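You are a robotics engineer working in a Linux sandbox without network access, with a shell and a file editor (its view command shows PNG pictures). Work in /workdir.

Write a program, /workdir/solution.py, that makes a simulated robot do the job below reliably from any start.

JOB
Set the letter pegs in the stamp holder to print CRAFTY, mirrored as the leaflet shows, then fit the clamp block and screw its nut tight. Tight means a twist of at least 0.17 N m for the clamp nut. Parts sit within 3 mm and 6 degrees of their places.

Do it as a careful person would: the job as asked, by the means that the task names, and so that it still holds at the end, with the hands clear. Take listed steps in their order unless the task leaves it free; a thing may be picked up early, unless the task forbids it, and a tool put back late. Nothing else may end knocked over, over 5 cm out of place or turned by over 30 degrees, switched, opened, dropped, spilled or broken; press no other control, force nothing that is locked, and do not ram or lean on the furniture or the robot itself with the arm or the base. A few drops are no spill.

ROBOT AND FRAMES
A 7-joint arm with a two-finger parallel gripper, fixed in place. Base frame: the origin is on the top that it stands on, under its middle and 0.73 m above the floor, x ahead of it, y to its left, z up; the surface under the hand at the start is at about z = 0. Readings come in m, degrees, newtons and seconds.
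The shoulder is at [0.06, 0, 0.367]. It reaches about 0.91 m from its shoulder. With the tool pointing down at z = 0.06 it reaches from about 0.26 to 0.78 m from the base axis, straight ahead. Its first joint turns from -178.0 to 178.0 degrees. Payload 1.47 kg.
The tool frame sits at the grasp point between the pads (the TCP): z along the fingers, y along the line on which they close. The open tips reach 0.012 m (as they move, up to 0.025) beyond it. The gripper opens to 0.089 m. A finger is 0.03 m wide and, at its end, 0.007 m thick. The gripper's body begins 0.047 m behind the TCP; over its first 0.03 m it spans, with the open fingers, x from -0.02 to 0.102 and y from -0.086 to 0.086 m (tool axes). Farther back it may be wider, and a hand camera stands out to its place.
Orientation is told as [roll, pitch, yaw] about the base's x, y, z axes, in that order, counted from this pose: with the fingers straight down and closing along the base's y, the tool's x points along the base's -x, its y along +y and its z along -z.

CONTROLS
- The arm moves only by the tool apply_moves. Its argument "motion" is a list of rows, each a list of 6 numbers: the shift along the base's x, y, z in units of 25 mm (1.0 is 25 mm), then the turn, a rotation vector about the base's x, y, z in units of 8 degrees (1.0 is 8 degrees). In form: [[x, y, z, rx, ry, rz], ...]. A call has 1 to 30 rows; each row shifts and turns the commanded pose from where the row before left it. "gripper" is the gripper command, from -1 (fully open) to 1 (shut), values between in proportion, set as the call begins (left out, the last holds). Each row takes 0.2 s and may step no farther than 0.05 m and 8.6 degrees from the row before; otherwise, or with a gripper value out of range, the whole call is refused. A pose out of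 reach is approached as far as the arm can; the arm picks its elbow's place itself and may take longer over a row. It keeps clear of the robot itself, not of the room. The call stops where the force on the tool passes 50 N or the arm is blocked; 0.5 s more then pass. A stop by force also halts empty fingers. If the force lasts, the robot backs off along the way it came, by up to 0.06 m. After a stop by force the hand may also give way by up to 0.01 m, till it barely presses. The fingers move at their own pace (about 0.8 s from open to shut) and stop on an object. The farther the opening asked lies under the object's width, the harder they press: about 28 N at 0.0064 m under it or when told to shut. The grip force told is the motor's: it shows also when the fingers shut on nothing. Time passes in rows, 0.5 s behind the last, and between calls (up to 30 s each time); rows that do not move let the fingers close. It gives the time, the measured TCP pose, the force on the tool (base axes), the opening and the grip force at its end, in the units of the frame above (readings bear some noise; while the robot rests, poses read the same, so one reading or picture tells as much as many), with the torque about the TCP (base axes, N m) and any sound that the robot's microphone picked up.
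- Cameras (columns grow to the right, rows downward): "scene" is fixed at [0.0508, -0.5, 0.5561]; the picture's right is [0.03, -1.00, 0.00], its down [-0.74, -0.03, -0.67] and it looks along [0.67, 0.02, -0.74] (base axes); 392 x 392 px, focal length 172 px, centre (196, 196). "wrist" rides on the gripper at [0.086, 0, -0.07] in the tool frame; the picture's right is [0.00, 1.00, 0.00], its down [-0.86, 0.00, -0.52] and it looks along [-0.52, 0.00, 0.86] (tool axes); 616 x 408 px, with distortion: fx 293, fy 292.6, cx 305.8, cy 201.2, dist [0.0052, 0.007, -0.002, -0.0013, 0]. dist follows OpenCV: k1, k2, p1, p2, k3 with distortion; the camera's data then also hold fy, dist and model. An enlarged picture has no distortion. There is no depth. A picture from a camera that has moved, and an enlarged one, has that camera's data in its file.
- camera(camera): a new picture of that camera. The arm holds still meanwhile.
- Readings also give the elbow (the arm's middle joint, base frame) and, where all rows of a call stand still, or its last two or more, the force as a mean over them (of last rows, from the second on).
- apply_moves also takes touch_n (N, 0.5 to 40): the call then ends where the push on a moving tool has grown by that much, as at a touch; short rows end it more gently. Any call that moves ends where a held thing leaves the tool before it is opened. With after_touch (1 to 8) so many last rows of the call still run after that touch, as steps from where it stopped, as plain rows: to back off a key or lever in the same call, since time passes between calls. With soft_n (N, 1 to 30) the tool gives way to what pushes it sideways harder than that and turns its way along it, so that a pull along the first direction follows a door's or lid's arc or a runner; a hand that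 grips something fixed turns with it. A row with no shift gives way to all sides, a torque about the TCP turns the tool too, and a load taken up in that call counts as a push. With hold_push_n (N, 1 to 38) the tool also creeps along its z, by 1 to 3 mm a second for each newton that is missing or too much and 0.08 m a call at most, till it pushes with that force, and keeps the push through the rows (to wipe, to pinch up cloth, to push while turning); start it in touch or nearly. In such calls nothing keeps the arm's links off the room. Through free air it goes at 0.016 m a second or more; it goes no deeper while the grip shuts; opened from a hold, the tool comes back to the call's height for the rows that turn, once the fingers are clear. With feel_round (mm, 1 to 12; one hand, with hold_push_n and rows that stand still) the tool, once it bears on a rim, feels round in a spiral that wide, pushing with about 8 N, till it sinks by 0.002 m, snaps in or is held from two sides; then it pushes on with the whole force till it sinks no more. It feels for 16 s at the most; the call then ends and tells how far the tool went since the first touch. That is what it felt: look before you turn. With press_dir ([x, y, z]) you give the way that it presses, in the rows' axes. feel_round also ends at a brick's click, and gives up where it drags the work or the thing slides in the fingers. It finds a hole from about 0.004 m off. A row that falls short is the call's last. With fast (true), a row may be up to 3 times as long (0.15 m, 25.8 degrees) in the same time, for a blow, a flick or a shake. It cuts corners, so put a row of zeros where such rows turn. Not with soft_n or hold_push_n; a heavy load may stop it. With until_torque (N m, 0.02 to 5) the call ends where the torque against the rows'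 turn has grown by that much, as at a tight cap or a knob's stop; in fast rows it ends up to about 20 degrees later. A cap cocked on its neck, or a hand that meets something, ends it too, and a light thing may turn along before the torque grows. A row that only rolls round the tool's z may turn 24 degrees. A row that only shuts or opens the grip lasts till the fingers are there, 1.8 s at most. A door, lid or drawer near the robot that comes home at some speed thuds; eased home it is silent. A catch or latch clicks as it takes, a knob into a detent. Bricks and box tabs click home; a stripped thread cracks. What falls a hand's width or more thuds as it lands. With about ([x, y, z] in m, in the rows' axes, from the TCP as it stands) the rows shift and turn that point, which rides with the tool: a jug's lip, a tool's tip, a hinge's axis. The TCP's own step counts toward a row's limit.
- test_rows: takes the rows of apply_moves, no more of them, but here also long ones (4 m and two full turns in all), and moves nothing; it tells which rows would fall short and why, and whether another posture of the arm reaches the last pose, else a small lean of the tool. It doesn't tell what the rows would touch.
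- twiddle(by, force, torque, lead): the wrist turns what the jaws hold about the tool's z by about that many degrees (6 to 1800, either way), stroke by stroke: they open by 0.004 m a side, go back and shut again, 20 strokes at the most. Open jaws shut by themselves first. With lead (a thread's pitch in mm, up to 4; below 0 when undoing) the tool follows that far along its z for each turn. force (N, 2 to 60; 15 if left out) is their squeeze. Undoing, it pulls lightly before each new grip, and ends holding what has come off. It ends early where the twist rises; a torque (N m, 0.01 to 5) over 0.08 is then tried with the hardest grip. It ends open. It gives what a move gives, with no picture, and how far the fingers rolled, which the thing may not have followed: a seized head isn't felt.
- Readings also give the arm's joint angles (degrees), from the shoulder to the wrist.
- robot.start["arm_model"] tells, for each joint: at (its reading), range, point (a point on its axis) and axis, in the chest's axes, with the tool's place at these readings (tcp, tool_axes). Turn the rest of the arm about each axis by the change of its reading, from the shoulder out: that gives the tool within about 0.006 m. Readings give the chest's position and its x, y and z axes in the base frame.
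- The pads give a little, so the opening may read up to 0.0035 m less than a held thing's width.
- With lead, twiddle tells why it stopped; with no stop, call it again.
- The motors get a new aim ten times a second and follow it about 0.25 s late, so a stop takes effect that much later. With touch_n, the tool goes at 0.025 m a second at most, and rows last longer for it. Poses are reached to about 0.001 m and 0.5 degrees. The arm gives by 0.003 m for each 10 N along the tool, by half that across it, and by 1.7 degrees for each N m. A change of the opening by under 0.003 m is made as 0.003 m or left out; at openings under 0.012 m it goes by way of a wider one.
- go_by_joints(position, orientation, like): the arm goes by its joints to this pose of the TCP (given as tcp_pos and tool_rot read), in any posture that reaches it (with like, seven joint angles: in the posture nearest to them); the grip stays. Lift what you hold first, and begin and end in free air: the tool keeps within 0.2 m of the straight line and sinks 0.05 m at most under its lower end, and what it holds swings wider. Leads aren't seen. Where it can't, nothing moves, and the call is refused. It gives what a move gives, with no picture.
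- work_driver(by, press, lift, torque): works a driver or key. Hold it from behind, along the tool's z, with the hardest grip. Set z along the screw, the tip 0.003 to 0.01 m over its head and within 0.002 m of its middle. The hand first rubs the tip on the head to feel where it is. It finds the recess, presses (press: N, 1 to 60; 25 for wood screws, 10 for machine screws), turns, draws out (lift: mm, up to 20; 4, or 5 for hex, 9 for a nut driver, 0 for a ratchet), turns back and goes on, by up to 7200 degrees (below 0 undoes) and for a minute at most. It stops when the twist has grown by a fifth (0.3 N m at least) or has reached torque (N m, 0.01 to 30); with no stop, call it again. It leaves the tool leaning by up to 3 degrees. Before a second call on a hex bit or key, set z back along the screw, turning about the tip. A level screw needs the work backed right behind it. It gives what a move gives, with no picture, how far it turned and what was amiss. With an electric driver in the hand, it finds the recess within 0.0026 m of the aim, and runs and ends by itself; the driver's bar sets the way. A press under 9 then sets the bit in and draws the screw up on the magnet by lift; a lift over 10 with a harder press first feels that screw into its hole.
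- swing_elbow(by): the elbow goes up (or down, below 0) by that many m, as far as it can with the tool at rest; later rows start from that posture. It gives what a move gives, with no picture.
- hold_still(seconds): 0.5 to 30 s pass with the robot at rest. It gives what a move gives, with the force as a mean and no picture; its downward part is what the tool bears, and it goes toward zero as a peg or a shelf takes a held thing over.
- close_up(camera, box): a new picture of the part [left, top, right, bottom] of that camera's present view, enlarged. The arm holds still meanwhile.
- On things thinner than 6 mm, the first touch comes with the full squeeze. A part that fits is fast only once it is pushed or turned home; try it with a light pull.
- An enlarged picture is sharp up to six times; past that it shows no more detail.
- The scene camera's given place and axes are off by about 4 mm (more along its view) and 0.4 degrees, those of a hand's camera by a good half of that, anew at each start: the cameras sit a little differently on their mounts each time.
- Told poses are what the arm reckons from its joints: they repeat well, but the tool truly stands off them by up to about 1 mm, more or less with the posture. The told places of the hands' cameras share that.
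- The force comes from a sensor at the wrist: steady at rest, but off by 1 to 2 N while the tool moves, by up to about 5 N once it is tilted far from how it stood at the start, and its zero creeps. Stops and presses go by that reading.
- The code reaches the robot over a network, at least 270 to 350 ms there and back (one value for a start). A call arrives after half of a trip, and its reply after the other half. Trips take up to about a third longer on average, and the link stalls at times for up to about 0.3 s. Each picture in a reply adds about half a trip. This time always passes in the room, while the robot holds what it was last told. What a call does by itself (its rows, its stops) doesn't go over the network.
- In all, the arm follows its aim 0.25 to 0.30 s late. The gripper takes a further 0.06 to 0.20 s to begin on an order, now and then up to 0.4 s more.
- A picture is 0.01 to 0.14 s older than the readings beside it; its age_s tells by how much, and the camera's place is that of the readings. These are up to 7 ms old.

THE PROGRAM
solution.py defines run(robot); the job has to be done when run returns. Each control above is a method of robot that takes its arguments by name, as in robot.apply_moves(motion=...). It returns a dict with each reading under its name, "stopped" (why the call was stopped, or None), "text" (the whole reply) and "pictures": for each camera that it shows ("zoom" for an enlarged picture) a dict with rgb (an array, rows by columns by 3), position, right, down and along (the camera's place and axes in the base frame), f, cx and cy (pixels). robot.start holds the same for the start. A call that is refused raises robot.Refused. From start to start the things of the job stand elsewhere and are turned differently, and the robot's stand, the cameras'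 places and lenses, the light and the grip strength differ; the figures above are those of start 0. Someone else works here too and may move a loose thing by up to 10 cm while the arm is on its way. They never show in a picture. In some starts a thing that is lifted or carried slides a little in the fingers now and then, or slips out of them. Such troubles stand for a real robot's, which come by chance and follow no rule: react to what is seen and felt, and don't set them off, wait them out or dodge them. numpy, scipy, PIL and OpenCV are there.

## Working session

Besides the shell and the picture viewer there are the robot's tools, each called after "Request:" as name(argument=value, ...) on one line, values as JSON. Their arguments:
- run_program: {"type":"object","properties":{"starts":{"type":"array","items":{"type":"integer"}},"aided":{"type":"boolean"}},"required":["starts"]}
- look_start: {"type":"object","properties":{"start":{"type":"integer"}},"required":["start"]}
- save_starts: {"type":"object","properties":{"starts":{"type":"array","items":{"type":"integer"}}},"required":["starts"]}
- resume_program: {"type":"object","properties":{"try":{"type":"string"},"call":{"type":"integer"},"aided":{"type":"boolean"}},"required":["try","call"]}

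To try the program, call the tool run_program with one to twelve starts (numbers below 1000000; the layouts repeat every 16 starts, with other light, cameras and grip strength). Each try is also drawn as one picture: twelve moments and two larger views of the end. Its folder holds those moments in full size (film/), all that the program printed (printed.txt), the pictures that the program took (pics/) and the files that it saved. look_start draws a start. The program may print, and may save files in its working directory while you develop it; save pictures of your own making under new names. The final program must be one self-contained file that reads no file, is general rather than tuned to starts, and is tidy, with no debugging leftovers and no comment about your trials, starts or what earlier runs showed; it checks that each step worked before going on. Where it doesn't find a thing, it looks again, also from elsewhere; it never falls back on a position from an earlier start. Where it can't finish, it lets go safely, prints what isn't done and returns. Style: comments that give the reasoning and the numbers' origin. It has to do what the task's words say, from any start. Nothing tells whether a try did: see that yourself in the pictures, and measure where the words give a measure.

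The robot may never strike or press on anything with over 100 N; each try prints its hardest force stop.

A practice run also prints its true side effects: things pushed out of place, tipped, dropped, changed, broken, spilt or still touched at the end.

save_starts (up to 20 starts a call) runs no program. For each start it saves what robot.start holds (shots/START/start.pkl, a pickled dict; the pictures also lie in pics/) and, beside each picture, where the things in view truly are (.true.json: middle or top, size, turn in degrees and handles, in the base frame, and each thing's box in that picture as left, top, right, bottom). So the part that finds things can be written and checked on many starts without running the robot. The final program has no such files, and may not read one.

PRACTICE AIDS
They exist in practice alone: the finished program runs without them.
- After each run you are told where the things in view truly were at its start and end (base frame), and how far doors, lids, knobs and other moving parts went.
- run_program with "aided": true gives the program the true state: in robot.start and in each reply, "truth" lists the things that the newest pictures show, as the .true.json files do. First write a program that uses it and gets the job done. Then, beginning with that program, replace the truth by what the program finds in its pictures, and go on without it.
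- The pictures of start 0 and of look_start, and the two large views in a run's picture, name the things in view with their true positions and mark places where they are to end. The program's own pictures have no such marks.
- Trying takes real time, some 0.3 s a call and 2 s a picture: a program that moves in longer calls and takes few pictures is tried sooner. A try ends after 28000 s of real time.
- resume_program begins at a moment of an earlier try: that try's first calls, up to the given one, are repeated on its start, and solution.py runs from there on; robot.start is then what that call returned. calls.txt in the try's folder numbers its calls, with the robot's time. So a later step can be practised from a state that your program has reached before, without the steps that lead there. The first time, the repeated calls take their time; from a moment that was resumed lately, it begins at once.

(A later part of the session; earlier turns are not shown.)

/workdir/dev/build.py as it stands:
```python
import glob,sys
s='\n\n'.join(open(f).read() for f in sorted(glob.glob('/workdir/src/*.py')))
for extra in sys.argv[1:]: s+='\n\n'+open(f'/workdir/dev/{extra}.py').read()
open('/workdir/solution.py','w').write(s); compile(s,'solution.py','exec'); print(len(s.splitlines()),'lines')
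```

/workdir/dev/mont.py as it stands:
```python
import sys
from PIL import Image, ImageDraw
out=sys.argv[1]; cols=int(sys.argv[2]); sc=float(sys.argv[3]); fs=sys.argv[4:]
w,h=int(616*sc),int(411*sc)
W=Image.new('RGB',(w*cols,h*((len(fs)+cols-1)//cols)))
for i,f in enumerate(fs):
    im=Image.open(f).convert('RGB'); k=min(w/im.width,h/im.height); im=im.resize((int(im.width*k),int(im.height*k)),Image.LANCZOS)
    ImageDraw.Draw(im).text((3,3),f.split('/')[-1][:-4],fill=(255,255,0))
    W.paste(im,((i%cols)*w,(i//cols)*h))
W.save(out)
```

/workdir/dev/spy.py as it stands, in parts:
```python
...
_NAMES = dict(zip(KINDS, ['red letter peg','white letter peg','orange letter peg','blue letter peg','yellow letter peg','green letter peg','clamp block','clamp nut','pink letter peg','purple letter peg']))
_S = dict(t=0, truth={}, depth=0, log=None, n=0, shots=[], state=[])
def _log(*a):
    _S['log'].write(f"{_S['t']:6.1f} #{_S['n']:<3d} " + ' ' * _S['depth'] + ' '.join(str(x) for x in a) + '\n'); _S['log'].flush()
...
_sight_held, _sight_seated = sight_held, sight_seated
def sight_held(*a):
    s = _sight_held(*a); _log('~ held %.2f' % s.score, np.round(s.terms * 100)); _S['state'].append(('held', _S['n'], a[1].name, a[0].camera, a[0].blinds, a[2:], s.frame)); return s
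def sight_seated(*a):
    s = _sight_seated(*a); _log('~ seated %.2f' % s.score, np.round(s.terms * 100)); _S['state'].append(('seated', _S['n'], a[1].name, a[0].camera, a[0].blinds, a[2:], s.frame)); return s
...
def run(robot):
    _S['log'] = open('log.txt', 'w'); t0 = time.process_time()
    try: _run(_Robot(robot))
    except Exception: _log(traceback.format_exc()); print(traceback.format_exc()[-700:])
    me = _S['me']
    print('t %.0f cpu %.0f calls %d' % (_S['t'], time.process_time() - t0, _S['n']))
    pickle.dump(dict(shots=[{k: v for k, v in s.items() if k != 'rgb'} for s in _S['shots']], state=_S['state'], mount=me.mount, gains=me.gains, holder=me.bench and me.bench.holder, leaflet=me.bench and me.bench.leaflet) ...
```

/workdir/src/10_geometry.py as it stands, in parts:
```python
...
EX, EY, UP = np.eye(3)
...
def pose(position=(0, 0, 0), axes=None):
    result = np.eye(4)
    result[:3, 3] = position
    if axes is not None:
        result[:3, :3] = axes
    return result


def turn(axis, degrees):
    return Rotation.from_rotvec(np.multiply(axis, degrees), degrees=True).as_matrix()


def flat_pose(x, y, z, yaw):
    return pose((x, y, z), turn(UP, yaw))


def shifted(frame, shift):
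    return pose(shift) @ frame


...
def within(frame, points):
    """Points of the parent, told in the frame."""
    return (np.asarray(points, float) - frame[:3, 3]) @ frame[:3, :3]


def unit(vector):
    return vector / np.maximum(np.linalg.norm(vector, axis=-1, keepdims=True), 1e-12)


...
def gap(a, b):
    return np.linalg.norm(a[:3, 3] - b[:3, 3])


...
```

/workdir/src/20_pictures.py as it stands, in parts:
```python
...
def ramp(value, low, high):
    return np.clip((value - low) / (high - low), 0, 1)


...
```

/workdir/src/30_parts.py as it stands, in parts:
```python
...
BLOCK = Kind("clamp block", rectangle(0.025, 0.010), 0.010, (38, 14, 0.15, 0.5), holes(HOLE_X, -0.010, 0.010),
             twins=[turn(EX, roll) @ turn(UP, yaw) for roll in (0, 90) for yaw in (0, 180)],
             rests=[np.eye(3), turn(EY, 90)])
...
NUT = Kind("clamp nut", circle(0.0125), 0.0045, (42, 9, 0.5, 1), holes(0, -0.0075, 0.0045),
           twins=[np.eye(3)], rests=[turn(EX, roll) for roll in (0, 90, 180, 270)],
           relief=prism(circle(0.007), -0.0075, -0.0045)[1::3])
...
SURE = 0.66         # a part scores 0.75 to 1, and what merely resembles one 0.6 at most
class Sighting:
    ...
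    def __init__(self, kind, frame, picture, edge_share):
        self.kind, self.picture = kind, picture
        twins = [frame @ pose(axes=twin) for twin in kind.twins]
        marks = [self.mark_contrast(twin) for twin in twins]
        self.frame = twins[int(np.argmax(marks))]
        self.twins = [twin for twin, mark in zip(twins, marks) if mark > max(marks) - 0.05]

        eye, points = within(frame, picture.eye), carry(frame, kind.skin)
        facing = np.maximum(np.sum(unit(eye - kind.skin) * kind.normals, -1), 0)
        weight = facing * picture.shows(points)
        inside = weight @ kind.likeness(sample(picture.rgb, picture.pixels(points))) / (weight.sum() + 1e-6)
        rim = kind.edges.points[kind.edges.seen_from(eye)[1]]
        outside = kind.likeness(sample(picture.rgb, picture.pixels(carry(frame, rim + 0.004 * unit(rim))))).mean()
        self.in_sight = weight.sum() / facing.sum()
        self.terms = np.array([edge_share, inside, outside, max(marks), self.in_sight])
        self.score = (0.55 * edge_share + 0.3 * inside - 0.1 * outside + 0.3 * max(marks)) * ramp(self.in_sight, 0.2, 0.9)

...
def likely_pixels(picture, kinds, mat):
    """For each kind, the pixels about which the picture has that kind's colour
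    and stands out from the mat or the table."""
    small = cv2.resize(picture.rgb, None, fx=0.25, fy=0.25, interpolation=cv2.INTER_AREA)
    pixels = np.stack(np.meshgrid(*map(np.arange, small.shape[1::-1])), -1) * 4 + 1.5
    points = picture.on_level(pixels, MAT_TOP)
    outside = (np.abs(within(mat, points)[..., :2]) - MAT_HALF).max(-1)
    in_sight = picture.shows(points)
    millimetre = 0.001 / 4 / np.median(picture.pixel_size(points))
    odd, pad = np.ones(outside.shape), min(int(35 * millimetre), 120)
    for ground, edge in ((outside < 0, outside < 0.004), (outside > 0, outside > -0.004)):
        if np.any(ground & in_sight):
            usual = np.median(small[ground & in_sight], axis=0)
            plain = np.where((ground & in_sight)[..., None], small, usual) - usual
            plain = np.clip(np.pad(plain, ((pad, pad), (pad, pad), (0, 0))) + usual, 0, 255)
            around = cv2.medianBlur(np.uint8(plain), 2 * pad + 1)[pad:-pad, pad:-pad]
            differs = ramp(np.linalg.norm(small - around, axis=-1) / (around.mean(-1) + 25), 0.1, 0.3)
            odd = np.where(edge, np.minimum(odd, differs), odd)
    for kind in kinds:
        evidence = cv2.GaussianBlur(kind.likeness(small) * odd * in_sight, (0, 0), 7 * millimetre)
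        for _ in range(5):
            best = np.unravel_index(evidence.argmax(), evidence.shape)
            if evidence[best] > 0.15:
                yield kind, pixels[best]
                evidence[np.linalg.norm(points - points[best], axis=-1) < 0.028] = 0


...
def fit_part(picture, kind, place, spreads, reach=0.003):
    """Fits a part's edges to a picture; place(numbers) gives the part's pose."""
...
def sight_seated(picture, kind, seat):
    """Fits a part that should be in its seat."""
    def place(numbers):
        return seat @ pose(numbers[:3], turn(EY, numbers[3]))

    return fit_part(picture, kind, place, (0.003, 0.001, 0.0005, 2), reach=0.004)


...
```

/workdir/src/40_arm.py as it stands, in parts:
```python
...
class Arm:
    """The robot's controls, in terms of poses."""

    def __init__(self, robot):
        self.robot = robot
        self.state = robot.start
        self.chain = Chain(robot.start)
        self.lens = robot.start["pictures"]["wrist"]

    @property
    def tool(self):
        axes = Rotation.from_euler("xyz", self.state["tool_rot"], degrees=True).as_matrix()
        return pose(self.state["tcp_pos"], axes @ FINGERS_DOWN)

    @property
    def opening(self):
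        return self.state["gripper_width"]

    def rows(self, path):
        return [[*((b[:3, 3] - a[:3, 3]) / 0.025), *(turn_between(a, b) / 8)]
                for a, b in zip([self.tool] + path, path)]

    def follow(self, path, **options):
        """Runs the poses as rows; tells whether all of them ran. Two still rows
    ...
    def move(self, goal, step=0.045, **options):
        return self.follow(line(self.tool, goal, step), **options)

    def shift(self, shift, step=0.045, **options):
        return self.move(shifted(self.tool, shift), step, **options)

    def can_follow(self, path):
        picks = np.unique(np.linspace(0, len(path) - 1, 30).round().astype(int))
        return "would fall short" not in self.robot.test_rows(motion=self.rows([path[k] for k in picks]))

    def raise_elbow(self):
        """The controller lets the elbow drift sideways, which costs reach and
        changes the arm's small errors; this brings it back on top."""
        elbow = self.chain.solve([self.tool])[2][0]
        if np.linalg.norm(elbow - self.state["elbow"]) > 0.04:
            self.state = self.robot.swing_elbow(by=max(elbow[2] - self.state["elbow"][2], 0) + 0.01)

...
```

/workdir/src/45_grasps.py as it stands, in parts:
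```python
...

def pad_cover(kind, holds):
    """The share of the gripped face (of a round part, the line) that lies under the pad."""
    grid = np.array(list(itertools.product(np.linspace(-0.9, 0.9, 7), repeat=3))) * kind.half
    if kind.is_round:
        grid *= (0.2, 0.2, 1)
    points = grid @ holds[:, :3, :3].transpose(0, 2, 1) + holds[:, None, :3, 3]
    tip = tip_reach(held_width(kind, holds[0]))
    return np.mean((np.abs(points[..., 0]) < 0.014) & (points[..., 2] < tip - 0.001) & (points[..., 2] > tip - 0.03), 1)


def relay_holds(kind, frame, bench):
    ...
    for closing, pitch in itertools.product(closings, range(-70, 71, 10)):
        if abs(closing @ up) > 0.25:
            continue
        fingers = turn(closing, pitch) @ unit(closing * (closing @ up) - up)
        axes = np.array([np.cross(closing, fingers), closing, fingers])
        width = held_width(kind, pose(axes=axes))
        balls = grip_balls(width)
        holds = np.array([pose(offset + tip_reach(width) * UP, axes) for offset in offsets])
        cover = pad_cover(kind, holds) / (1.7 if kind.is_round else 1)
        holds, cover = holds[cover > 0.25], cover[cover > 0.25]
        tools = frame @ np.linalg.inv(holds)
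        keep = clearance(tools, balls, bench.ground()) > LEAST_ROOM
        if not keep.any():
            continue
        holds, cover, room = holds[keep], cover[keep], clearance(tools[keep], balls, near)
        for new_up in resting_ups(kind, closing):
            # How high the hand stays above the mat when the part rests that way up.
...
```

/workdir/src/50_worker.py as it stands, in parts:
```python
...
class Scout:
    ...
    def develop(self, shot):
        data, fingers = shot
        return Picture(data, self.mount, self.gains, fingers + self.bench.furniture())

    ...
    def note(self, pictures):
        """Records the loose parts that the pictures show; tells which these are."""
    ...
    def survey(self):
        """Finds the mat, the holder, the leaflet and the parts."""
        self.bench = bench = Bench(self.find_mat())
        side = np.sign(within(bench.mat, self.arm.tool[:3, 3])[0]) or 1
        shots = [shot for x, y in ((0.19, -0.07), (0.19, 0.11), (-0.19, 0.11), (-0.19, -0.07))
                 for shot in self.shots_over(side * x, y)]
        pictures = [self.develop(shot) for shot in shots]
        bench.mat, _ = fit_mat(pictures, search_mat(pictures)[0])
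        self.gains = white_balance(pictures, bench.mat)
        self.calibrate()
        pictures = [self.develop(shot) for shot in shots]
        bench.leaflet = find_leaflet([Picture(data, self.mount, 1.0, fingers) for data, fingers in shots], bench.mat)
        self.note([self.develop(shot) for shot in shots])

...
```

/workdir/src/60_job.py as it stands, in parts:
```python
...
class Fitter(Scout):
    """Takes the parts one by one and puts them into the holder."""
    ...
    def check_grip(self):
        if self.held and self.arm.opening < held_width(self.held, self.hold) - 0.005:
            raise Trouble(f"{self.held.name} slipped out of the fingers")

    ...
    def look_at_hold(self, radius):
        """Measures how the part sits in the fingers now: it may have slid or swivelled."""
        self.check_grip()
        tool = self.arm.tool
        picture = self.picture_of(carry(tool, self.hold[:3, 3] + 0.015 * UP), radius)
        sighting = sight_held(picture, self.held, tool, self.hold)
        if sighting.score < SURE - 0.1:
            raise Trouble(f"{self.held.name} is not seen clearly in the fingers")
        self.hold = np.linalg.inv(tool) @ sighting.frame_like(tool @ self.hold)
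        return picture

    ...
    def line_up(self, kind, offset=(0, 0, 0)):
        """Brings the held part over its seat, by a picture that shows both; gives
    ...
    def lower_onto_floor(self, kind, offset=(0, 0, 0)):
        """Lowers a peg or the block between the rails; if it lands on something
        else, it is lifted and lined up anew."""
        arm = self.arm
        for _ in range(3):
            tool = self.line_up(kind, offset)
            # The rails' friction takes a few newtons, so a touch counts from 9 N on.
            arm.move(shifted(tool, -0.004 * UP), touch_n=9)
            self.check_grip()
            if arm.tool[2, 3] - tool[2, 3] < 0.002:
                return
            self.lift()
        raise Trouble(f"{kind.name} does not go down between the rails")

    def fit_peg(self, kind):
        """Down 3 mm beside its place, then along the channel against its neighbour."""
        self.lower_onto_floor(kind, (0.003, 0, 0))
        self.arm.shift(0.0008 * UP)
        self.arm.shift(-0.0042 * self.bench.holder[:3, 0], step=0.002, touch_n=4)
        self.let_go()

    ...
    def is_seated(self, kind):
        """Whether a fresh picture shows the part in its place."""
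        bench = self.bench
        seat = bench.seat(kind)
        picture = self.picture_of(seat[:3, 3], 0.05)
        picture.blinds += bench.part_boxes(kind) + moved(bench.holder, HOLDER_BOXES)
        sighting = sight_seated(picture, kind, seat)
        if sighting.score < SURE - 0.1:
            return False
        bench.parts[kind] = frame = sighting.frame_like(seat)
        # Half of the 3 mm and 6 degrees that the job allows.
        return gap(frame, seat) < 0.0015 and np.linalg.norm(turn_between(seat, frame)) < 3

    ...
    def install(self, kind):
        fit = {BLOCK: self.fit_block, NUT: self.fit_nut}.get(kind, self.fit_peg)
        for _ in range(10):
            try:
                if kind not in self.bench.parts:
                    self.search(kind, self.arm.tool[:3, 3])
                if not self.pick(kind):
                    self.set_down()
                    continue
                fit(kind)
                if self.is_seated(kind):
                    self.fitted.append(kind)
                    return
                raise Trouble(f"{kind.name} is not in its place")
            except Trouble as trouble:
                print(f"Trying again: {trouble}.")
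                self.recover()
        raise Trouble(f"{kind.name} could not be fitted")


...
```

```bash
cd /workdir
R=runs/012_start0; python dev/mont.py pics/m.png 2 1 $R/pics/047_zoom.png $R/pics/067_zoom.png $R/pics/058_zoom.png $R/pics/075_zoom.png; sed -n 60,78p $R/calls.txt | cut -c1-120
```

```text
60 99.3 s apply_moves
61 99.7 s close_up
62 102.0 s apply_moves
63 105.5 s apply_moves
64 107.0 s apply_moves
65 109.0 s apply_moves
66 109.4 s test_rows
67 113.3 s apply_moves
68 113.7 s close_up
69 115.4 s apply_moves
70 118.6 s apply_moves
71 120.0 s apply_moves
72 121.9 s apply_moves
73 123.4 s apply_moves
74 125.1 s apply_moves
75 125.5 s close_up
76 127.1 s apply_moves
77 127.5 s test_rows
78 129.0 s apply_moves
```

View /workdir/pics/m.png

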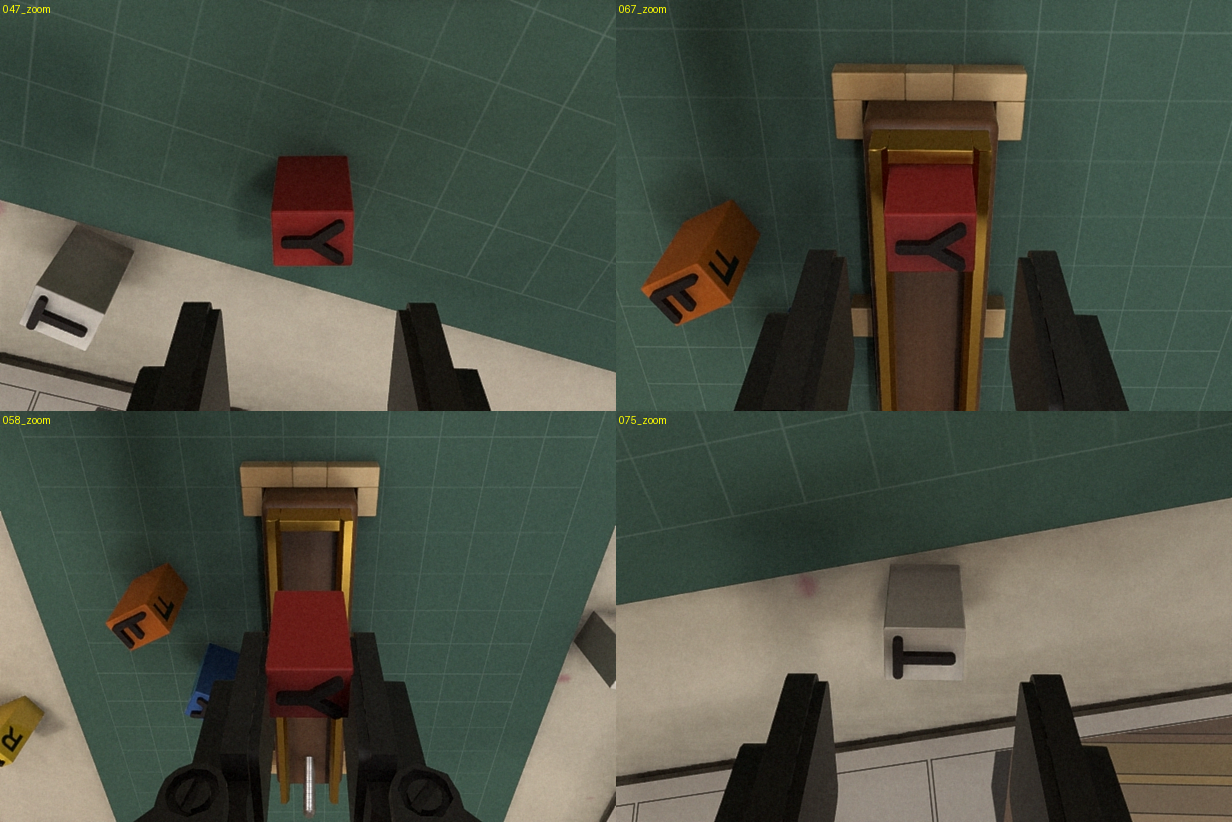

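```bash
cd /workdir; R=runs/012_start0; python dev/mont.py pics/m.png 2 1 $R/pics/084_zoom.png $R/pics/093_zoom.png; cat $R/pics/084_zoom.json
```

```text
{"position": [0.3281, -0.5009, 0.1857], "right": [-0.9999, 0.0093, -0.005], "down": [0.0054, 0.8556, 0.5176], "along": [0.0092, 0.5175, -0.8557], "f": 492.6, "cx": 307.7, "cy": 126.2, "age_s": 0.025}
```

View /workdir/pics/m.png

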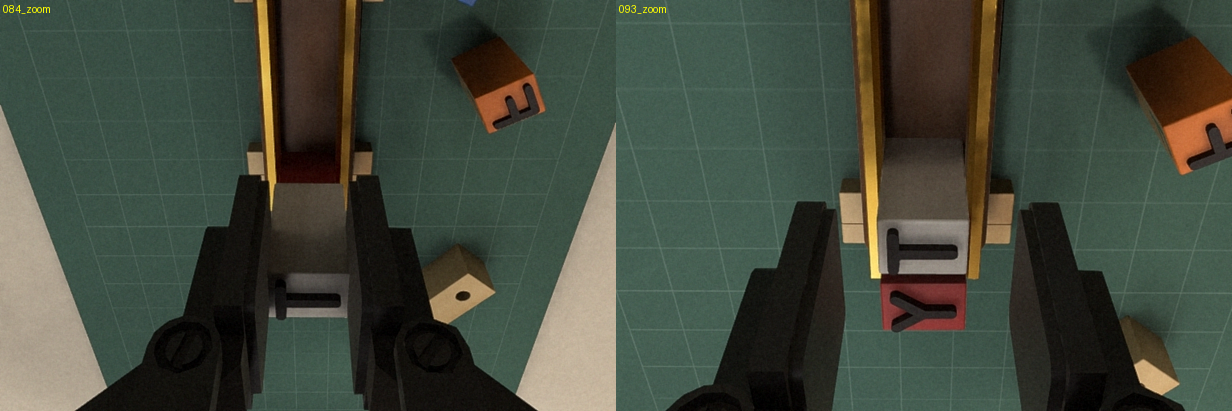

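```bash
cd /workdir; python - <<'EOF'
import re
def sub(f,a,b):
    s=open(f).read(); assert s.count(a)==1,(f,a,s.count(a)); open(f,'w').write(s.replace(a,b))
s=open('src/30_parts.py').read()
i=s.index('def sight_held'); j=s.index('def sight_seated')
s=s[:i]+'''def sight_held(picture, kind, tool, hold, pivot):
    """Between flat pads a part can only slide along them and swivel about the
    line of the jaws. One picture tells distance poorly, so the part is taken to
    slide the way that its weight pulls. Far-off poses are tried if the expected
    one doesn't fit."""
    down = unit(-tool[2, :3] * (1, 0, 1))

    def fit(slide, swivel, spread):
        def place(numbers):
            return (tool @ pose(pivot + (slide + numbers[0]) * down + numbers[1] * EY, turn(EY, swivel + numbers[2]))
                    @ pose(-pivot) @ hold)

        return fit_part(picture, kind, place, (spread, 0.0005, 1000 * spread))

    best = fit(0, 0, 0.002)
    if best.score < 0.8:
        others = [fit(slide, swivel, 0.005) for slide in (0, 0.004, 0.008, 0.012) for swivel in (-30, -12, 0, 12, 30)]
        best = max(best, *others, key=lambda each: each.score - 0.03 * (each is not best))
    return best


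'''+s[j:]
open('src/30_parts.py','w').write(s)
sub('src/45_grasps.py','''def pad_cover(kind, holds):
    """The share of the gripped face (of a round part, the line) that lies under the pad."""
''','''def under_pads(kind, holds):
    """Points all through a part (of a round one, along its axis) in the tool
    frame, and which of them lie between the pads."""
''')
sub('src/45_grasps.py','''    return np.mean((np.abs(points[..., 0]) < 0.014) & (points[..., 2] < tip - 0.001) & (points[..., 2] > tip - 0.03), 1)
''','''    return points, (np.abs(points[..., 0]) < 0.014) & (points[..., 2] < tip - 0.001) & (points[..., 2] > tip - 0.03)


def grip_middle(kind, hold):
    points, gripped = under_pads(kind, hold[None])
    return points[gripped].mean(0) if gripped.any() else hold[:3, 3]
''')
sub('src/45_grasps.py','cover = pad_cover(kind, holds) /','cover = under_pads(kind, holds)[1].mean(1) /')
sub('src/60_job.py','sight_held(picture, self.held, tool, self.hold)','sight_held(picture, self.held, tool, self.hold, grip_middle(self.held, self.hold))')
sub('src/60_job.py','''        self.arm.shift(-0.0042 * self.bench.holder[:3, 0], step=0.002, touch_n=4)''','''        self.arm.shift(-0.008 * self.bench.holder[:3, 0], step=0.001, touch_n=3)''')
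sub('src/40_arm.py','''        if np.linalg.norm(elbow - self.state["elbow"]) > 0.04:
            self.state = self.robot.swing_elbow(by=max(elbow[2] - self.state["elbow"][2], 0) + 0.01)''','''        if elbow[2] - self.state["elbow"][2] > 0.01:
            self.state = self.robot.swing_elbow(by=float(elbow[2] - self.state["elbow"][2]) + 0.01)''')
sub('src/50_worker.py','''        pictures = [self.develop(shot) for shot in shots]
        bench.leaflet''','''        bench.leaflet''')
sub('src/60_job.py','for _ in range(10):\n            try:','for _ in range(5):\n            try:')
sub('dev/spy.py','''def sight_held(*a):
    s = _sight_held(*a); _log('~ held %.2f' % s.score, np.round(s.terms * 100));''','''def sight_held(*a):
    T = _S['truth'].get(_NAMES[a[1]])
    s = _sight_held(*a); _log('~ held %.2f' % s.score, np.round(s.terms * 100), 'was', a[3][:3,3] * 1e3, 'true', T and within(a[2], T['centre']) * 1e3);''')
EOF
python dev/build.py spy
```

```text
1627 lines
```

Request:
run_program(starts=[0], aided=true)

```text
start 0: the program ran to its end; ended at 435 s after 316 calls; force stops 0; side effects: none; picture: runs/013_start0/film.png
truly, at the start (base frame, m): red letter peg middle [0.423, -0.393, 0.024], turned 19.0 degrees; white letter peg middle [0.474, -0.45, 0.018], turned 168.0 degrees; orange letter peg middle [0.262, -0.421, 0.024], turned 118.0 degrees; blue letter peg middle [0.286, -0.466, 0.024], turned -115.0 degrees; yellow letter peg middle [0.167, -0.508, 0.018], turned 116.0 degrees; green letter peg middle [0.27, -0.211, 0.024], turned -82.0 degrees; clamp block middle [0.266, -0.299, 0.016], turned -130.0 degrees; clamp nut middle [0.155, -0.642, 0.006], turned -39.0 degrees; stamp holder middle [0.33, -0.455, 0.033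], turned -90.0 degrees; stamp project board middle [0.33, -0.455, 0.007], turned -90.0 degrees; purple letter peg middle [0.4, -0.225, 0.024], turned 0.0 degrees; stamp leaflet middle [0.624, -0.459, 0.133], turned -90.0 degrees; pink letter peg middle [0.26, -0.595, 0.024], turned -90.0 degrees
truly, at the end (base frame, m): red letter peg middle [0.33, -0.386, 0.046], turned -90.0 degrees; white letter peg middle [0.33, -0.402, 0.046], turned -90.0 degrees; orange letter peg middle [0.33, -0.418, 0.046], turned -91.0 degrees; blue letter peg middle [0.286, -0.466, 0.024], turned -115.0 degrees; yellow letter peg middle [0.167, -0.508, 0.018], turned 116.0 degrees; green letter peg middle [0.27, -0.211, 0.024], turned -82.0 degrees; clamp block middle [0.266, -0.299, 0.016], turned -130.0 degrees; clamp nut middle [0.155, -0.642, 0.006], turned -39.0 degrees; purple letter peg middle [0.4, -0.225, 0.024], turned 0.0 degrees
Trying again: peg F is not in its place.
Trying again: peg F is nowhere to be seen.
Trying again: peg F is nowhere to be seen.
Trying again: peg F is nowhere to be seen.
Trying again: peg F is nowhere to be seen.
Not done: peg F, peg A, peg R, peg C, clamp block, clamp nut (peg F could not be fitted).
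t 435 cpu 42 calls 316
```

```bash
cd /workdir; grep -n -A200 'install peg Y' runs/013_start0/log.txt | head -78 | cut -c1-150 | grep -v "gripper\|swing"
```

```text
19:  40.7 #31  install peg Y
20-  40.7 #31   pick peg Y
21-  40.7 #31    come_over peg Y
23-  51.7 #35     note
24-  51.7 #35      = peg Y 0.99 at [-62.4  92.9  23. ] err [-0.1 -0.2  0. ] dyaw -0.2 tilt 0/0
25-  51.7 #35     = direct hold [ 8.5  0.  25. ] pitch 0
26-  57.7 #37    . apply_moves {'touch_n': 6} z0.0482 w0.0336 F [-0.17, 0.11, -0.41] q7 104  
28-  61.3 #39   fit_peg peg Y
29-  61.3 #39    lower_onto_floor peg Y
30-  61.3 #39     line_up peg Y
31-  70.0 #42      look_at_hold
32-  70.0 #43       ~ held 0.92 [ 88.  97.   0.  50. 100.] was [ 8.3  0.  25.3] true [ 8.   0.2 24.2]
33-  70.0 #43       = hold [ 8.2 -0.1 24.9] swivel 0.3 err [-0.3  0.2  0.3] dyaw 0.3 tilt 0/0
34-  75.1 #45     . apply_moves {'touch_n': 9} z0.0701 w0.0200 F [-0.5, 0.6, 0.9] q7 -124 stopped in row 3: the force on the tool changed by as much a
35-  78.7 #47    . apply_moves {'touch_n': 3} z0.0713 w0.0200 F [-0.5, -0.7, -0.1] q7 -124 stopped in row 6: the force on the tool changed by as much 
36-  78.7 #47    let_go
38-  81.8 #49   is_seated peg Y
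39-  81.8 #50    ~ seated 0.88 [97. 96.  0. 50. 83.]
40-  81.8 #50    = True [-0.5 -0.4  0.4] err [-0.6 -0.3  0.3] dyaw -0.4 tilt 1/0
41-  81.8 #50  install peg T
42-  81.8 #50   pick peg T
43-  81.8 #50    come_over peg T
47-  95.4 #57     note
48-  95.4 #57      = peg T 0.85 at [ -5.3 143.8  17. ] err [-0.6 -0.6  0. ] dyaw -0.1 tilt 0/0
49-  95.4 #57     = direct hold [-8.5 -0.  25. ] pitch 0
50- 101.6 #59    . apply_moves {'touch_n': 6} z0.0418 w0.0340 F [0.06, -0.02, -0.12] q7 134  
52- 105.1 #61   fit_peg peg T
53- 105.1 #61    lower_onto_floor peg T
54- 105.1 #61     line_up peg T
55- 109.4 #63      look_at_hold
56- 109.4 #64       ~ held 0.78 [ 75.  90.  47.  50. 100.] was [-8.5 -0.  24.9] true [-9.6  0.2 23.5]
57- 109.4 #64       = hold [-8.6  0.5 24.7] swivel 0.3 err [-0.4 -1.  -0.2] dyaw -0.3 tilt 1/0
58- 114.8 #66     . apply_moves {'touch_n': 9} z0.0699 w0.0200 F [-2.54, 3.24, 9.41] q7 36 stopped in row 4: the force on the tool changed by as much 
59- 118.9 #68    . apply_moves {'touch_n': 3} z0.0704 w0.0200 F [-0.2, -0.6, -0.1] q7 37 stopped in row 9: the force on the tool changed by as much as
60- 118.9 #68    let_go
62- 122.0 #70   is_seated peg T
63- 122.0 #71    ~ seated 0.97 [ 97.  97.   1.  50. 100.]
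64- 122.0 #71    = True [-0.8 -0.1  0.1] err [-0.4 -0.5  0. ] dyaw -0.4 tilt 0/0
65- 122.0 #71  install peg F
66- 122.0 #71   pick peg F
67- 122.0 #71    come_over peg F
69- 126.0 #75     note
70- 126.0 #75      = peg F 0.95 at [-33.5 -68.4  23. ] err [-0.6 -0.2  0. ] dyaw -0.9 tilt 0/0
71- 126.0 #75     = direct hold [ 8.5  0.  25. ] pitch 0
72- 131.4 #77    . apply_moves {'touch_n': 6} z0.0483 w0.0340 F [-0.01, 0.04, -0.19] q7 4  
74- 135.0 #79   fit_peg peg F
75- 135.0 #79    lower_onto_floor peg F
76- 135.0 #79     line_up peg F
78- 141.8 #82      look_at_hold
79- 141.8 #83       ~ held 0.87 [ 85.  88.   9.  50. 100.] was [ 9.   0.  25.4] true [ 9.2  0.6 24.5]
80- 141.8 #83       = hold [ 8.8 -0.1 24.9] swivel 1.0 err [-0.8 -0.4  0.6] dyaw -0.4 tilt 1/0
81- 146.9 #85     . apply_moves {'touch_n': 9} z0.0704 w0.0200 F [-1.9, 3.02, 9.44] q7 -133 stopped in row 4: the force on the tool changed by as much
82- 151.4 #87    . apply_moves {'touch_n': 3} z0.0715 w0.0200 F [-0.1, -1.0, -0.2] q7 -132 stopped in row 10: the force on the tool changed by as much
83- 151.4 #87    let_go
85- 154.5 #89   is_seated peg F
86- 154.5 #90    ~ seated 0.38 [96. 72. 14. 50. 51.]
87- 154.5 #90    = False [-1.5 -0.1  1.7] err [-0.3  0.2  1.6] dyaw 0.6 tilt 1/0
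88- 154.5 #90   recover
89- 156.8 #91   pick peg F
90- 156.8 #91    come_over peg F
92- 160.8 #95     note
93- 160.8 #95     search peg F
94- 165.3 #99      note
95- 165.3 #99       = clamp block 0.94 at [-155.8  -63.9   16. ] err [0.6 0.1 0. ] dyaw -0.7 tilt 0/0
96- 165.3 #99       = peg A 0.94 at [ 10.7 -43.4  23. ] err [0.1 0.5 0. ] dyaw -1.0 tilt 0/0
```

```bash
cd /workdir; cat > dev/ed.py <<'EOF'
def sub(f,a,b):
    f='/workdir/'+(f if '/' in f else 'src/'+f); s=open(f).read(); assert s.count(a)==1,(f,a,s.count(a)); open(f,'w').write(s.replace(a,b))
def between(f,a,b,new):
    f='/workdir/'+(f if '/' in f else 'src/'+f); s=open(f).read(); assert s.count(a)==1,(a,s.count(a)); i=s.index(a); j=s.index(b,i) if b else len(s); open(f,'w').write(s[:i]+new+s[j:])
EOF
python - <<'EOF'
exec(open('dev/ed.py').read())
sub('30_parts.py','''        self.score = (0.55 * edge_share + 0.3 * inside - 0.1 * outside + 0.3 * max(marks)) * ramp(self.in_sight, 0.2, 0.9)''','''        self.match = 0.55 * edge_share + 0.3 * inside - 0.1 * outside + 0.3 * max(marks)
        self.score = self.match * ramp(self.in_sight, 0.2, 0.9)''')
sub('30_parts.py','(0.003, 0.001, 0.0005, 2), reach','(0.003, 0.001, 0.00003, 2), reach')
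sub('60_job.py','''        if sighting.score < SURE - 0.1:
            return False''','''        if sighting.match < SURE or sighting.in_sight < 0.25:
            return False''')
sub('60_job.py','gap(frame, seat) < 0.0015','gap(frame, seat) < 0.002')
sub('60_job.py','''            arm.move(shifted(tool, -0.004 * UP), touch_n=9)
            self.check_grip()
            if arm.tool[2, 3] - tool[2, 3] < 0.002:
                return
''','''            arm.move(shifted(tool, -0.002 * UP), touch_n=9)
            self.check_grip()
            if arm.tool[2, 3] - tool[2, 3] < 0.004:
                return arm.ease_off()
''')
sub('60_job.py','''        self.arm.shift(0.0008 * UP)
''','')
sub('40_arm.py','''    def can_follow(self''','''    def ease_off(self):
        """Takes the load off what the tool bears on: the arm gives by 0.3 mm a newton."""
        self.shift((0.0003 * max(self.force[2], 0) + 0.0003) * UP)

    def can_follow(self''')
sub('40_arm.py','''    def rows(self''','''    @property
    def force(self):
        return np.array(self.state["force"])

    def rows(self''')
EOF
cat > dev/x_nut.py <<'EOF'
def _nut_truth(tag):
    T=_S['truth'].get('clamp nut'); _log('NUT',tag,T and (T['centre'],T['yaw'],T['tilt']))
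def _fit_nut(self, kind):
    arm=self.arm
    tool=self.line_up(kind); _nut_truth('over'); _log('seated tool z',tool[2,3])
    arm.move(tool,touch_n=4); _nut_truth('touch')
    axis=pose((arm.tool@self.hold)[:3,3])
    for k in range(6):
        start=arm.tool
        arm.follow([axis@flat_pose(0,0,0,-d)@np.linalg.inv(axis)@start for d in range(8,49,8)],hold_push_n=4); _nut_truth(k)
    for k in range(8):
        arm.state=arm.robot.twiddle(by=360,lead=1.75,torque=.25); _log(arm.state['text'][-300:].replace('\n','|') if k==0 else ''); arm.shift(0*UP); _nut_truth('tw'); _log(arm.state['tcp_pos'],arm.state['tool_rot'])
    raise SystemError
Fitter.fit_nut=_fit_nut
def _run(robot):
    f=Fitter(robot); f.survey(); f.install(BLOCK); f.install(NUT)
EOF
python dev/build.py spy x_nut
```

```text
1653 lines
```

Request:
run_program(starts=[0], aided=true)

```text
start 0: the program ran to its end; ended at 392 s after 267 calls; force stops 0; side effects: none; picture: runs/014_start0/film.png
truly, at the start (base frame, m): red letter peg middle [0.423, -0.393, 0.024], turned 19.0 degrees; white letter peg middle [0.474, -0.45, 0.018], turned 168.0 degrees; orange letter peg middle [0.262, -0.421, 0.024], turned 118.0 degrees; blue letter peg middle [0.286, -0.466, 0.024], turned -115.0 degrees; yellow letter peg middle [0.167, -0.508, 0.018], turned 116.0 degrees; green letter peg middle [0.27, -0.211, 0.024], turned -82.0 degrees; clamp block middle [0.266, -0.299, 0.016], turned -130.0 degrees; clamp nut middle [0.155, -0.642, 0.006], turned -39.0 degrees; stamp holder middle [0.33, -0.455, 0.033], turned -90.0 degrees; stamp project board middle [0.33, -0.455, 0.007], turned -90.0 degrees; purple letter peg middle [0.4, -0.225, 0.024], turned 0.0 degrees; stamp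 leaflet middle [0.624, -0.459, 0.133], turned -90.0 degrees; pink letter peg middle [0.26, -0.595, 0.024], turned -90.0 degrees
truly, at the end (base frame, m): red letter peg middle [0.423, -0.393, 0.024], turned 19.0 degrees; white letter peg middle [0.474, -0.45, 0.018], turned 168.0 degrees; orange letter peg middle [0.262, -0.421, 0.024], turned 118.0 degrees; blue letter peg middle [0.286, -0.466, 0.024], turned -115.0 degrees; yellow letter peg middle [0.167, -0.508, 0.018], turned 116.0 degrees; green letter peg middle [0.27, -0.211, 0.024], turned -82.0 degrees; clamp block middle [0.33, -0.47, 0.042], turned -90.0 degrees; clamp nut middle [0.155, -0.642, 0.006], turned -39.0 degrees; sample on an easel middle [0.61, -0.827, 0.119], turned -102.0 degrees; pink letter peg middle [0.26, -0.595, 0.024], turned -90.0 degrees; stamp holder middle [0.33, -0.455, 0.033], turned -90.0 degrees; stamp project board middle [0.33, -0.455, 0.007], turned -90.0 degrees; stamp leaflet middle [0.624, -0.459, 0.133], turned -90.0 degrees
Trying again: the way was cut short (stopped in row 6: the held thing left the tool; the commanded pose is now the measured one).
Trying again: clamp block is nowhere to be seen.
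Trying again: clamp block is nowhere to be seen.
Trying again: clamp block is nowhere to be seen.
Trying again: clamp block is nowhere to be seen.
Traceback (most recent call last):
  File "solution.py", line 1631, in run
    try: _run(_Robot(robot))
         ~~~~^^^^^^^^^^^^^^^
  File "solution.py", line 1653, in _run
    f=Fitter(robot); f.survey(); f.install(BLOCK); f.install(NUT)
                                 ~~~~~~~~~^^^^^^^
  File "solution.py", line 1594, in outer
    r = inner(self, *a, **k)
  File "solution.py", line 1547, in install
    raise Trouble(f"{kind.name} could not be fitted")
<run_path>.Trouble: clamp block could not be fitted

t 392 cpu 86 calls 267
```

```bash
cd /workdir; grep -A32 'install clamp block' runs/014_start0/log.txt | cut -c1-230; ls runs/014_start0/film
```

```text
  39.2 #30  install clamp block
  39.2 #30   pick clamp block
  39.2 #30    come_over clamp block
  51.5 #33     . apply_moves {'gripper': 0.234} z0.0981 w0.0336 F [-0.12, 0.23, -0.46] q7 63  
  51.5 #34     note
  51.5 #34      = clamp block 0.97 at [-155.6  -65.    16. ] err [-0.9 -0.4  0. ] dyaw -0.3 tilt 0/0
  51.5 #34     = direct hold [-5. -0. 28.] pitch 0
  57.8 #36    . apply_moves {'touch_n': 6} z0.0443 w0.0336 F [-0.2, 0.21, -0.32] q7 54  
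  59.3 #37    . apply_moves {'gripper': 1.0} z0.0444 w0.0200 F [-0.23, 0.28, -0.17] q7 54  
  61.4 #38   fit_block clamp block
  61.4 #38    lower_onto_floor clamp block
  61.4 #38     line_up clamp block
  63.8 #40      . apply_moves {} z0.1119 w0.0000 F [-0.5, 0.2, -0.2] q7 20 stopped in row 6: the held thing left the tool; the commanded pose is  {'stopped in row 6': 'the held thing left the tool; the commanded pose is now the me
  63.8 #40      !! the way was cut short (stopped in row 6: the held thing left the tool; the commanded pose is now the measured one)
  63.8 #40     !! the way was cut short (stopped in row 6: the held thing left the tool; the commanded pose is now the measured one)
  63.8 #40    !! the way was cut short (stopped in row 6: the held thing left the tool; the commanded pose is now the measured one)
  63.8 #40   recover
  66.9 #42    . apply_moves {'gripper': 0.234} z0.1119 w0.0340 F [-0.5, 0.23, -0.2] q7 20  
  68.4 #43   search clamp block
  72.2 #47    note
  72.2 #47     = peg A 0.97 at [ 10.7 -43.3  23. ] err [0.3 0.2 0. ] dyaw -0.8 tilt 0/0
  72.2 #47     = peg Y 0.94 at [-62.2  93.3  23. ] err [ 0.1 -0.3  0. ] dyaw 0.4 tilt 0/0
  72.2 #47     = peg F 0.93 at [-34.2 -67.2  23. ] err [0.5 0.1 0. ] dyaw -0.2 tilt 0/0
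  72.2 #47     = peg C 0.92 at [-243.4  -59.5   23. ] err [ 0.8 -0.7  0. ] dyaw 0.3 tilt 0/0
  72.2 #47     = peg P 0.91 at [139. -69.  23.] err [0.2 0.9 0. ] dyaw -0.1 tilt 0/0
  77.7 #51    note
  77.7 #51     = peg F 0.97 at [-34.  -67.4  23. ] err [ 0.3 -0.1  0. ] dyaw -0.5 tilt 0/0
  77.7 #51     = peg P 0.94 at [139.5 -69.3  23. ] err [-0.1  0.4  0. ] dyaw 1.0 tilt 0/0
  77.7 #51     = peg A 0.92 at [ 11.  -43.3  23. ] err [ 0.3 -0.1  0. ] dyaw -0.1 tilt 0/0
  83.8 #55    note
  83.8 #55     = peg Y 0.99 at [-62.5  93.6  23. ] err [ 0.3 -0.   0. ] dyaw -0.5 tilt 0/0
  83.8 #55     = peg T 0.76 at [ -5.3 144.5  17. ] err [ 0.1 -0.4  0. ] dyaw -0.5 tilt 0/0
  89.0 #59    note
00_0s.png
01_25s.png
02_47s.png
03_72s.png
04_95s.png
05_113s.png
06_143s.png
07_169s.png
08_216s.png
09_271s.png
10_320s.png
11_392s.png
```

View /workdir/runs/014_start0/film.png

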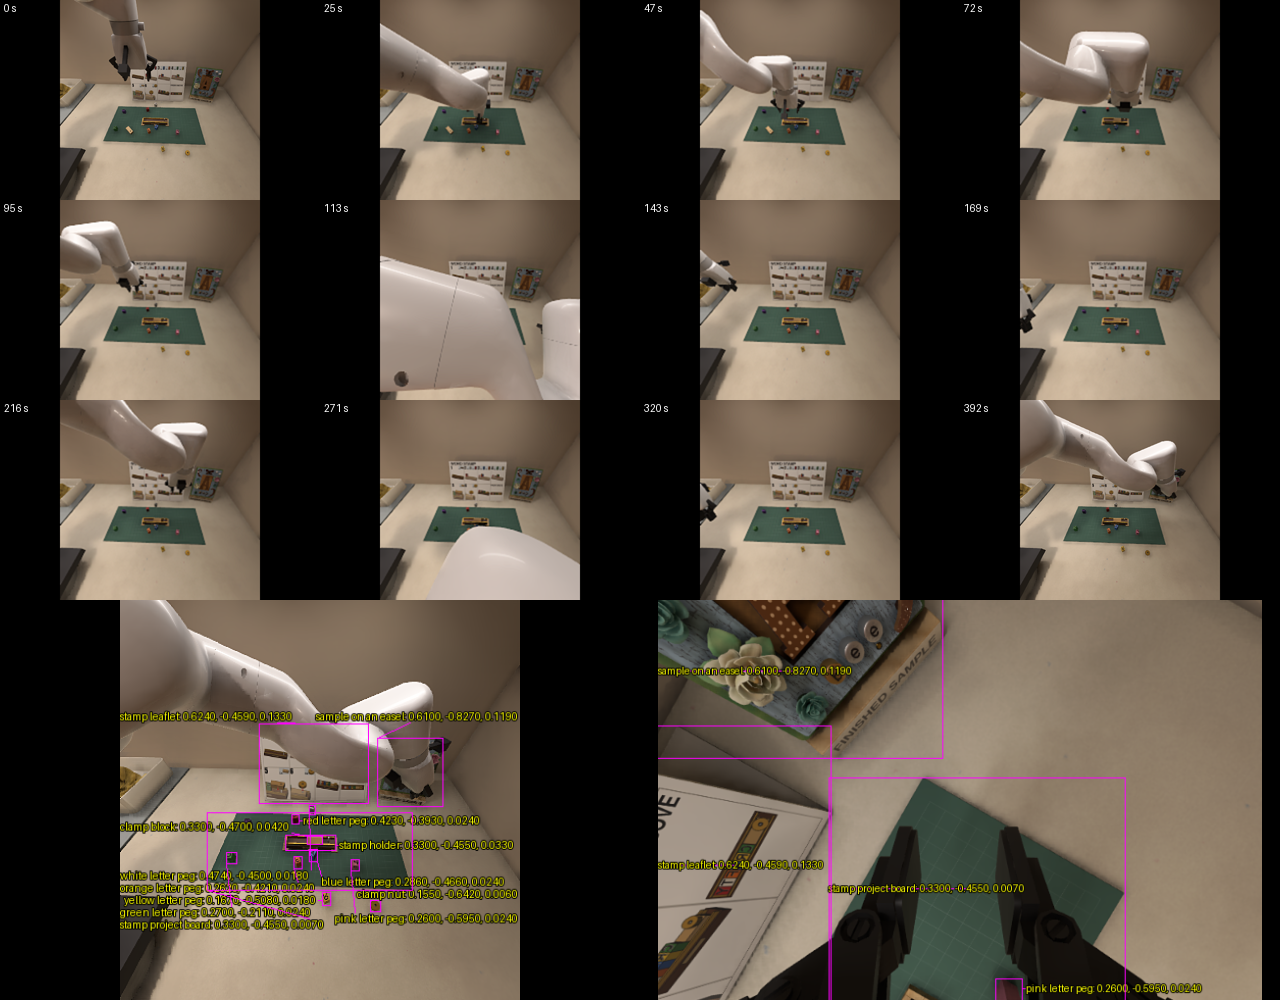

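```bash
cd /workdir; R=runs/014_start0; ls $R/pics | grep png | sed -n 14,22p | tr '\n' ' '; python dev/mont.py pics/m.png 2 1 $(ls $R/pics/*zoom.png | sed -n 14,15p); python - <<'EOF'
import pickle
d=pickle.load(open('/workdir/runs/014_start0/spy.pkl','rb'))
for s in d['shots'][13:15]: print(s['n'],s['truth'].get('clamp block'))
EOF
```

```text
036_zoom.png 041_zoom.png 057_zoom.png 058_zoom.png 062_zoom.png 063_zoom.png 067_zoom.png 068_zoom.png 072_zoom.png 46 {'name': 'clamp block', 'centre': [0.33, -0.47, 0.042], 'size': [0.05, 0.02, 0.02], 'yaw': -90.0, 'tilt': 49, 'foot_top_z': [0.028, 0.056]}
47 {'name': 'clamp block', 'centre': [0.33, -0.47, 0.042], 'size': [0.05, 0.02, 0.02], 'yaw': -90.0, 'tilt': 49, 'foot_top_z': [0.028, 0.056]}
```

View /workdir/pics/m.png

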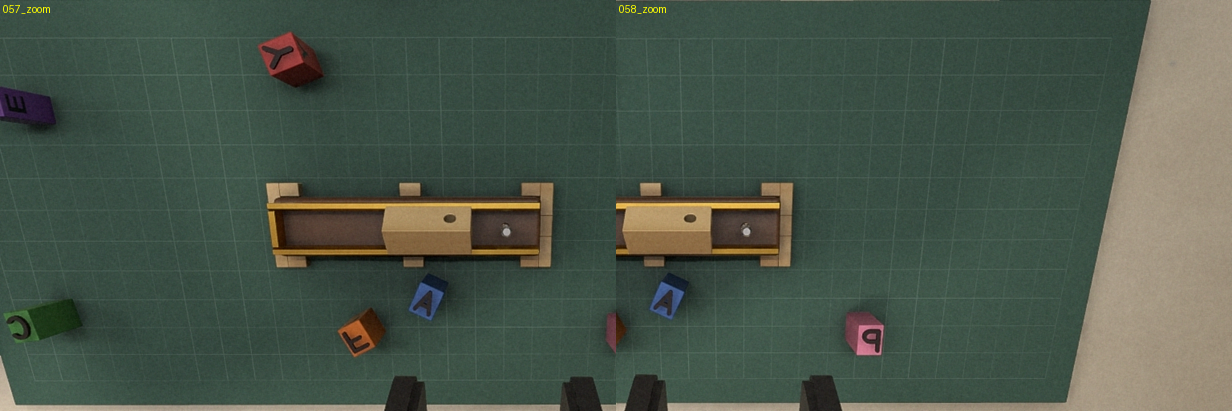

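```bash
cd /workdir
python - <<'EOF'
exec(open('dev/ed.py').read())
sub('dev/x_nut.py','f=Fitter(robot); f.survey();','f=Fitter(robot); f.search=None; f.survey();')
EOF
python dev/build.py spy x_nut
```

```text
1653 lines
```

Request:
run_program(starts=[16], aided=true)

```text
start 16: the program ran to its end; ended at 313 s after 82 calls; force stops 0; side effects: none; picture: runs/015_start16/film.png
truly, at the start (base frame, m): red letter peg middle [0.423, -0.393, 0.024], turned 19.0 degrees; white letter peg middle [0.474, -0.45, 0.018], turned 168.0 degrees; orange letter peg middle [0.262, -0.421, 0.024], turned 118.0 degrees; blue letter peg middle [0.286, -0.466, 0.024], turned -115.0 degrees; yellow letter peg middle [0.167, -0.508, 0.018], turned 116.0 degrees; green letter peg middle [0.27, -0.211, 0.024], turned -82.0 degrees; clamp block middle [0.266, -0.299, 0.016], turned -130.0 degrees; clamp nut middle [0.155, -0.642, 0.006], turned -39.0 degrees; purple letter peg middle [0.4, -0.225, 0.024], turned 0.0 degrees; stamp holder middle [0.33, -0.455, 0.033], turned -90.0 degrees; stamp project board middle [0.33, -0.455, 0.007], turned -90.0 degrees; stamp leaflet middle [0.624, -0.459, 0.133], turned -90.0 degrees; pink letter peg middle [0.26, -0.595, 0.024], turned -90.0 degrees
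truly, at the end (base frame, m): red letter peg middle [0.423, -0.393, 0.024], turned 19.0 degrees; white letter peg middle [0.474, -0.45, 0.018], turned 168.0 degrees; orange letter peg middle [0.262, -0.421, 0.024], turned 118.0 degrees; blue letter peg middle [0.286, -0.466, 0.024], turned -115.0 degrees; yellow letter peg middle [0.167, -0.508, 0.018], turned 116.0 degrees; green letter peg middle [0.27, -0.211, 0.024], turned -82.0 degrees; clamp block middle [0.33, -0.501, 0.038], turned -90.0 degrees; clamp nut middle [0.33, -0.514, 0.054], turned 99.0 degrees; stamp holder middle [0.33, -0.454, 0.033], turned -90.0 degrees; stamp project board middle [0.33, -0.455, 0.007], turned -90.0 degrees; pink letter peg middle [0.26, -0.595, 0.024], turned -90.0 degrees; stamp leaflet middle [0.624, -0.459, 0.133], turned -90.0 degrees; sample on an easel middle [0.61, -0.827, 0.119], turned -102.0 degrees
Traceback (most recent call last):
  File "solution.py", line 1631, in run
    try: _run(_Robot(robot))
         ~~~~^^^^^^^^^^^^^^^
  File "solution.py", line 1653, in _run
    f=Fitter(robot); f.search=None; f.survey(); f.install(BLOCK); f.install(NUT)
                                                                  ~~~~~~~~~^^^^^
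  File "solution.py", line 1594, in outer
    r = inner(self, *a, **k)
  File "solution.py", line 1539, in install
    fit(kind)
    ~~~^^^^^^
  File "solution.py", line 1650, in _fit_nut
    raise SystemError
SystemError

t 312 cpu 10 calls 82
```

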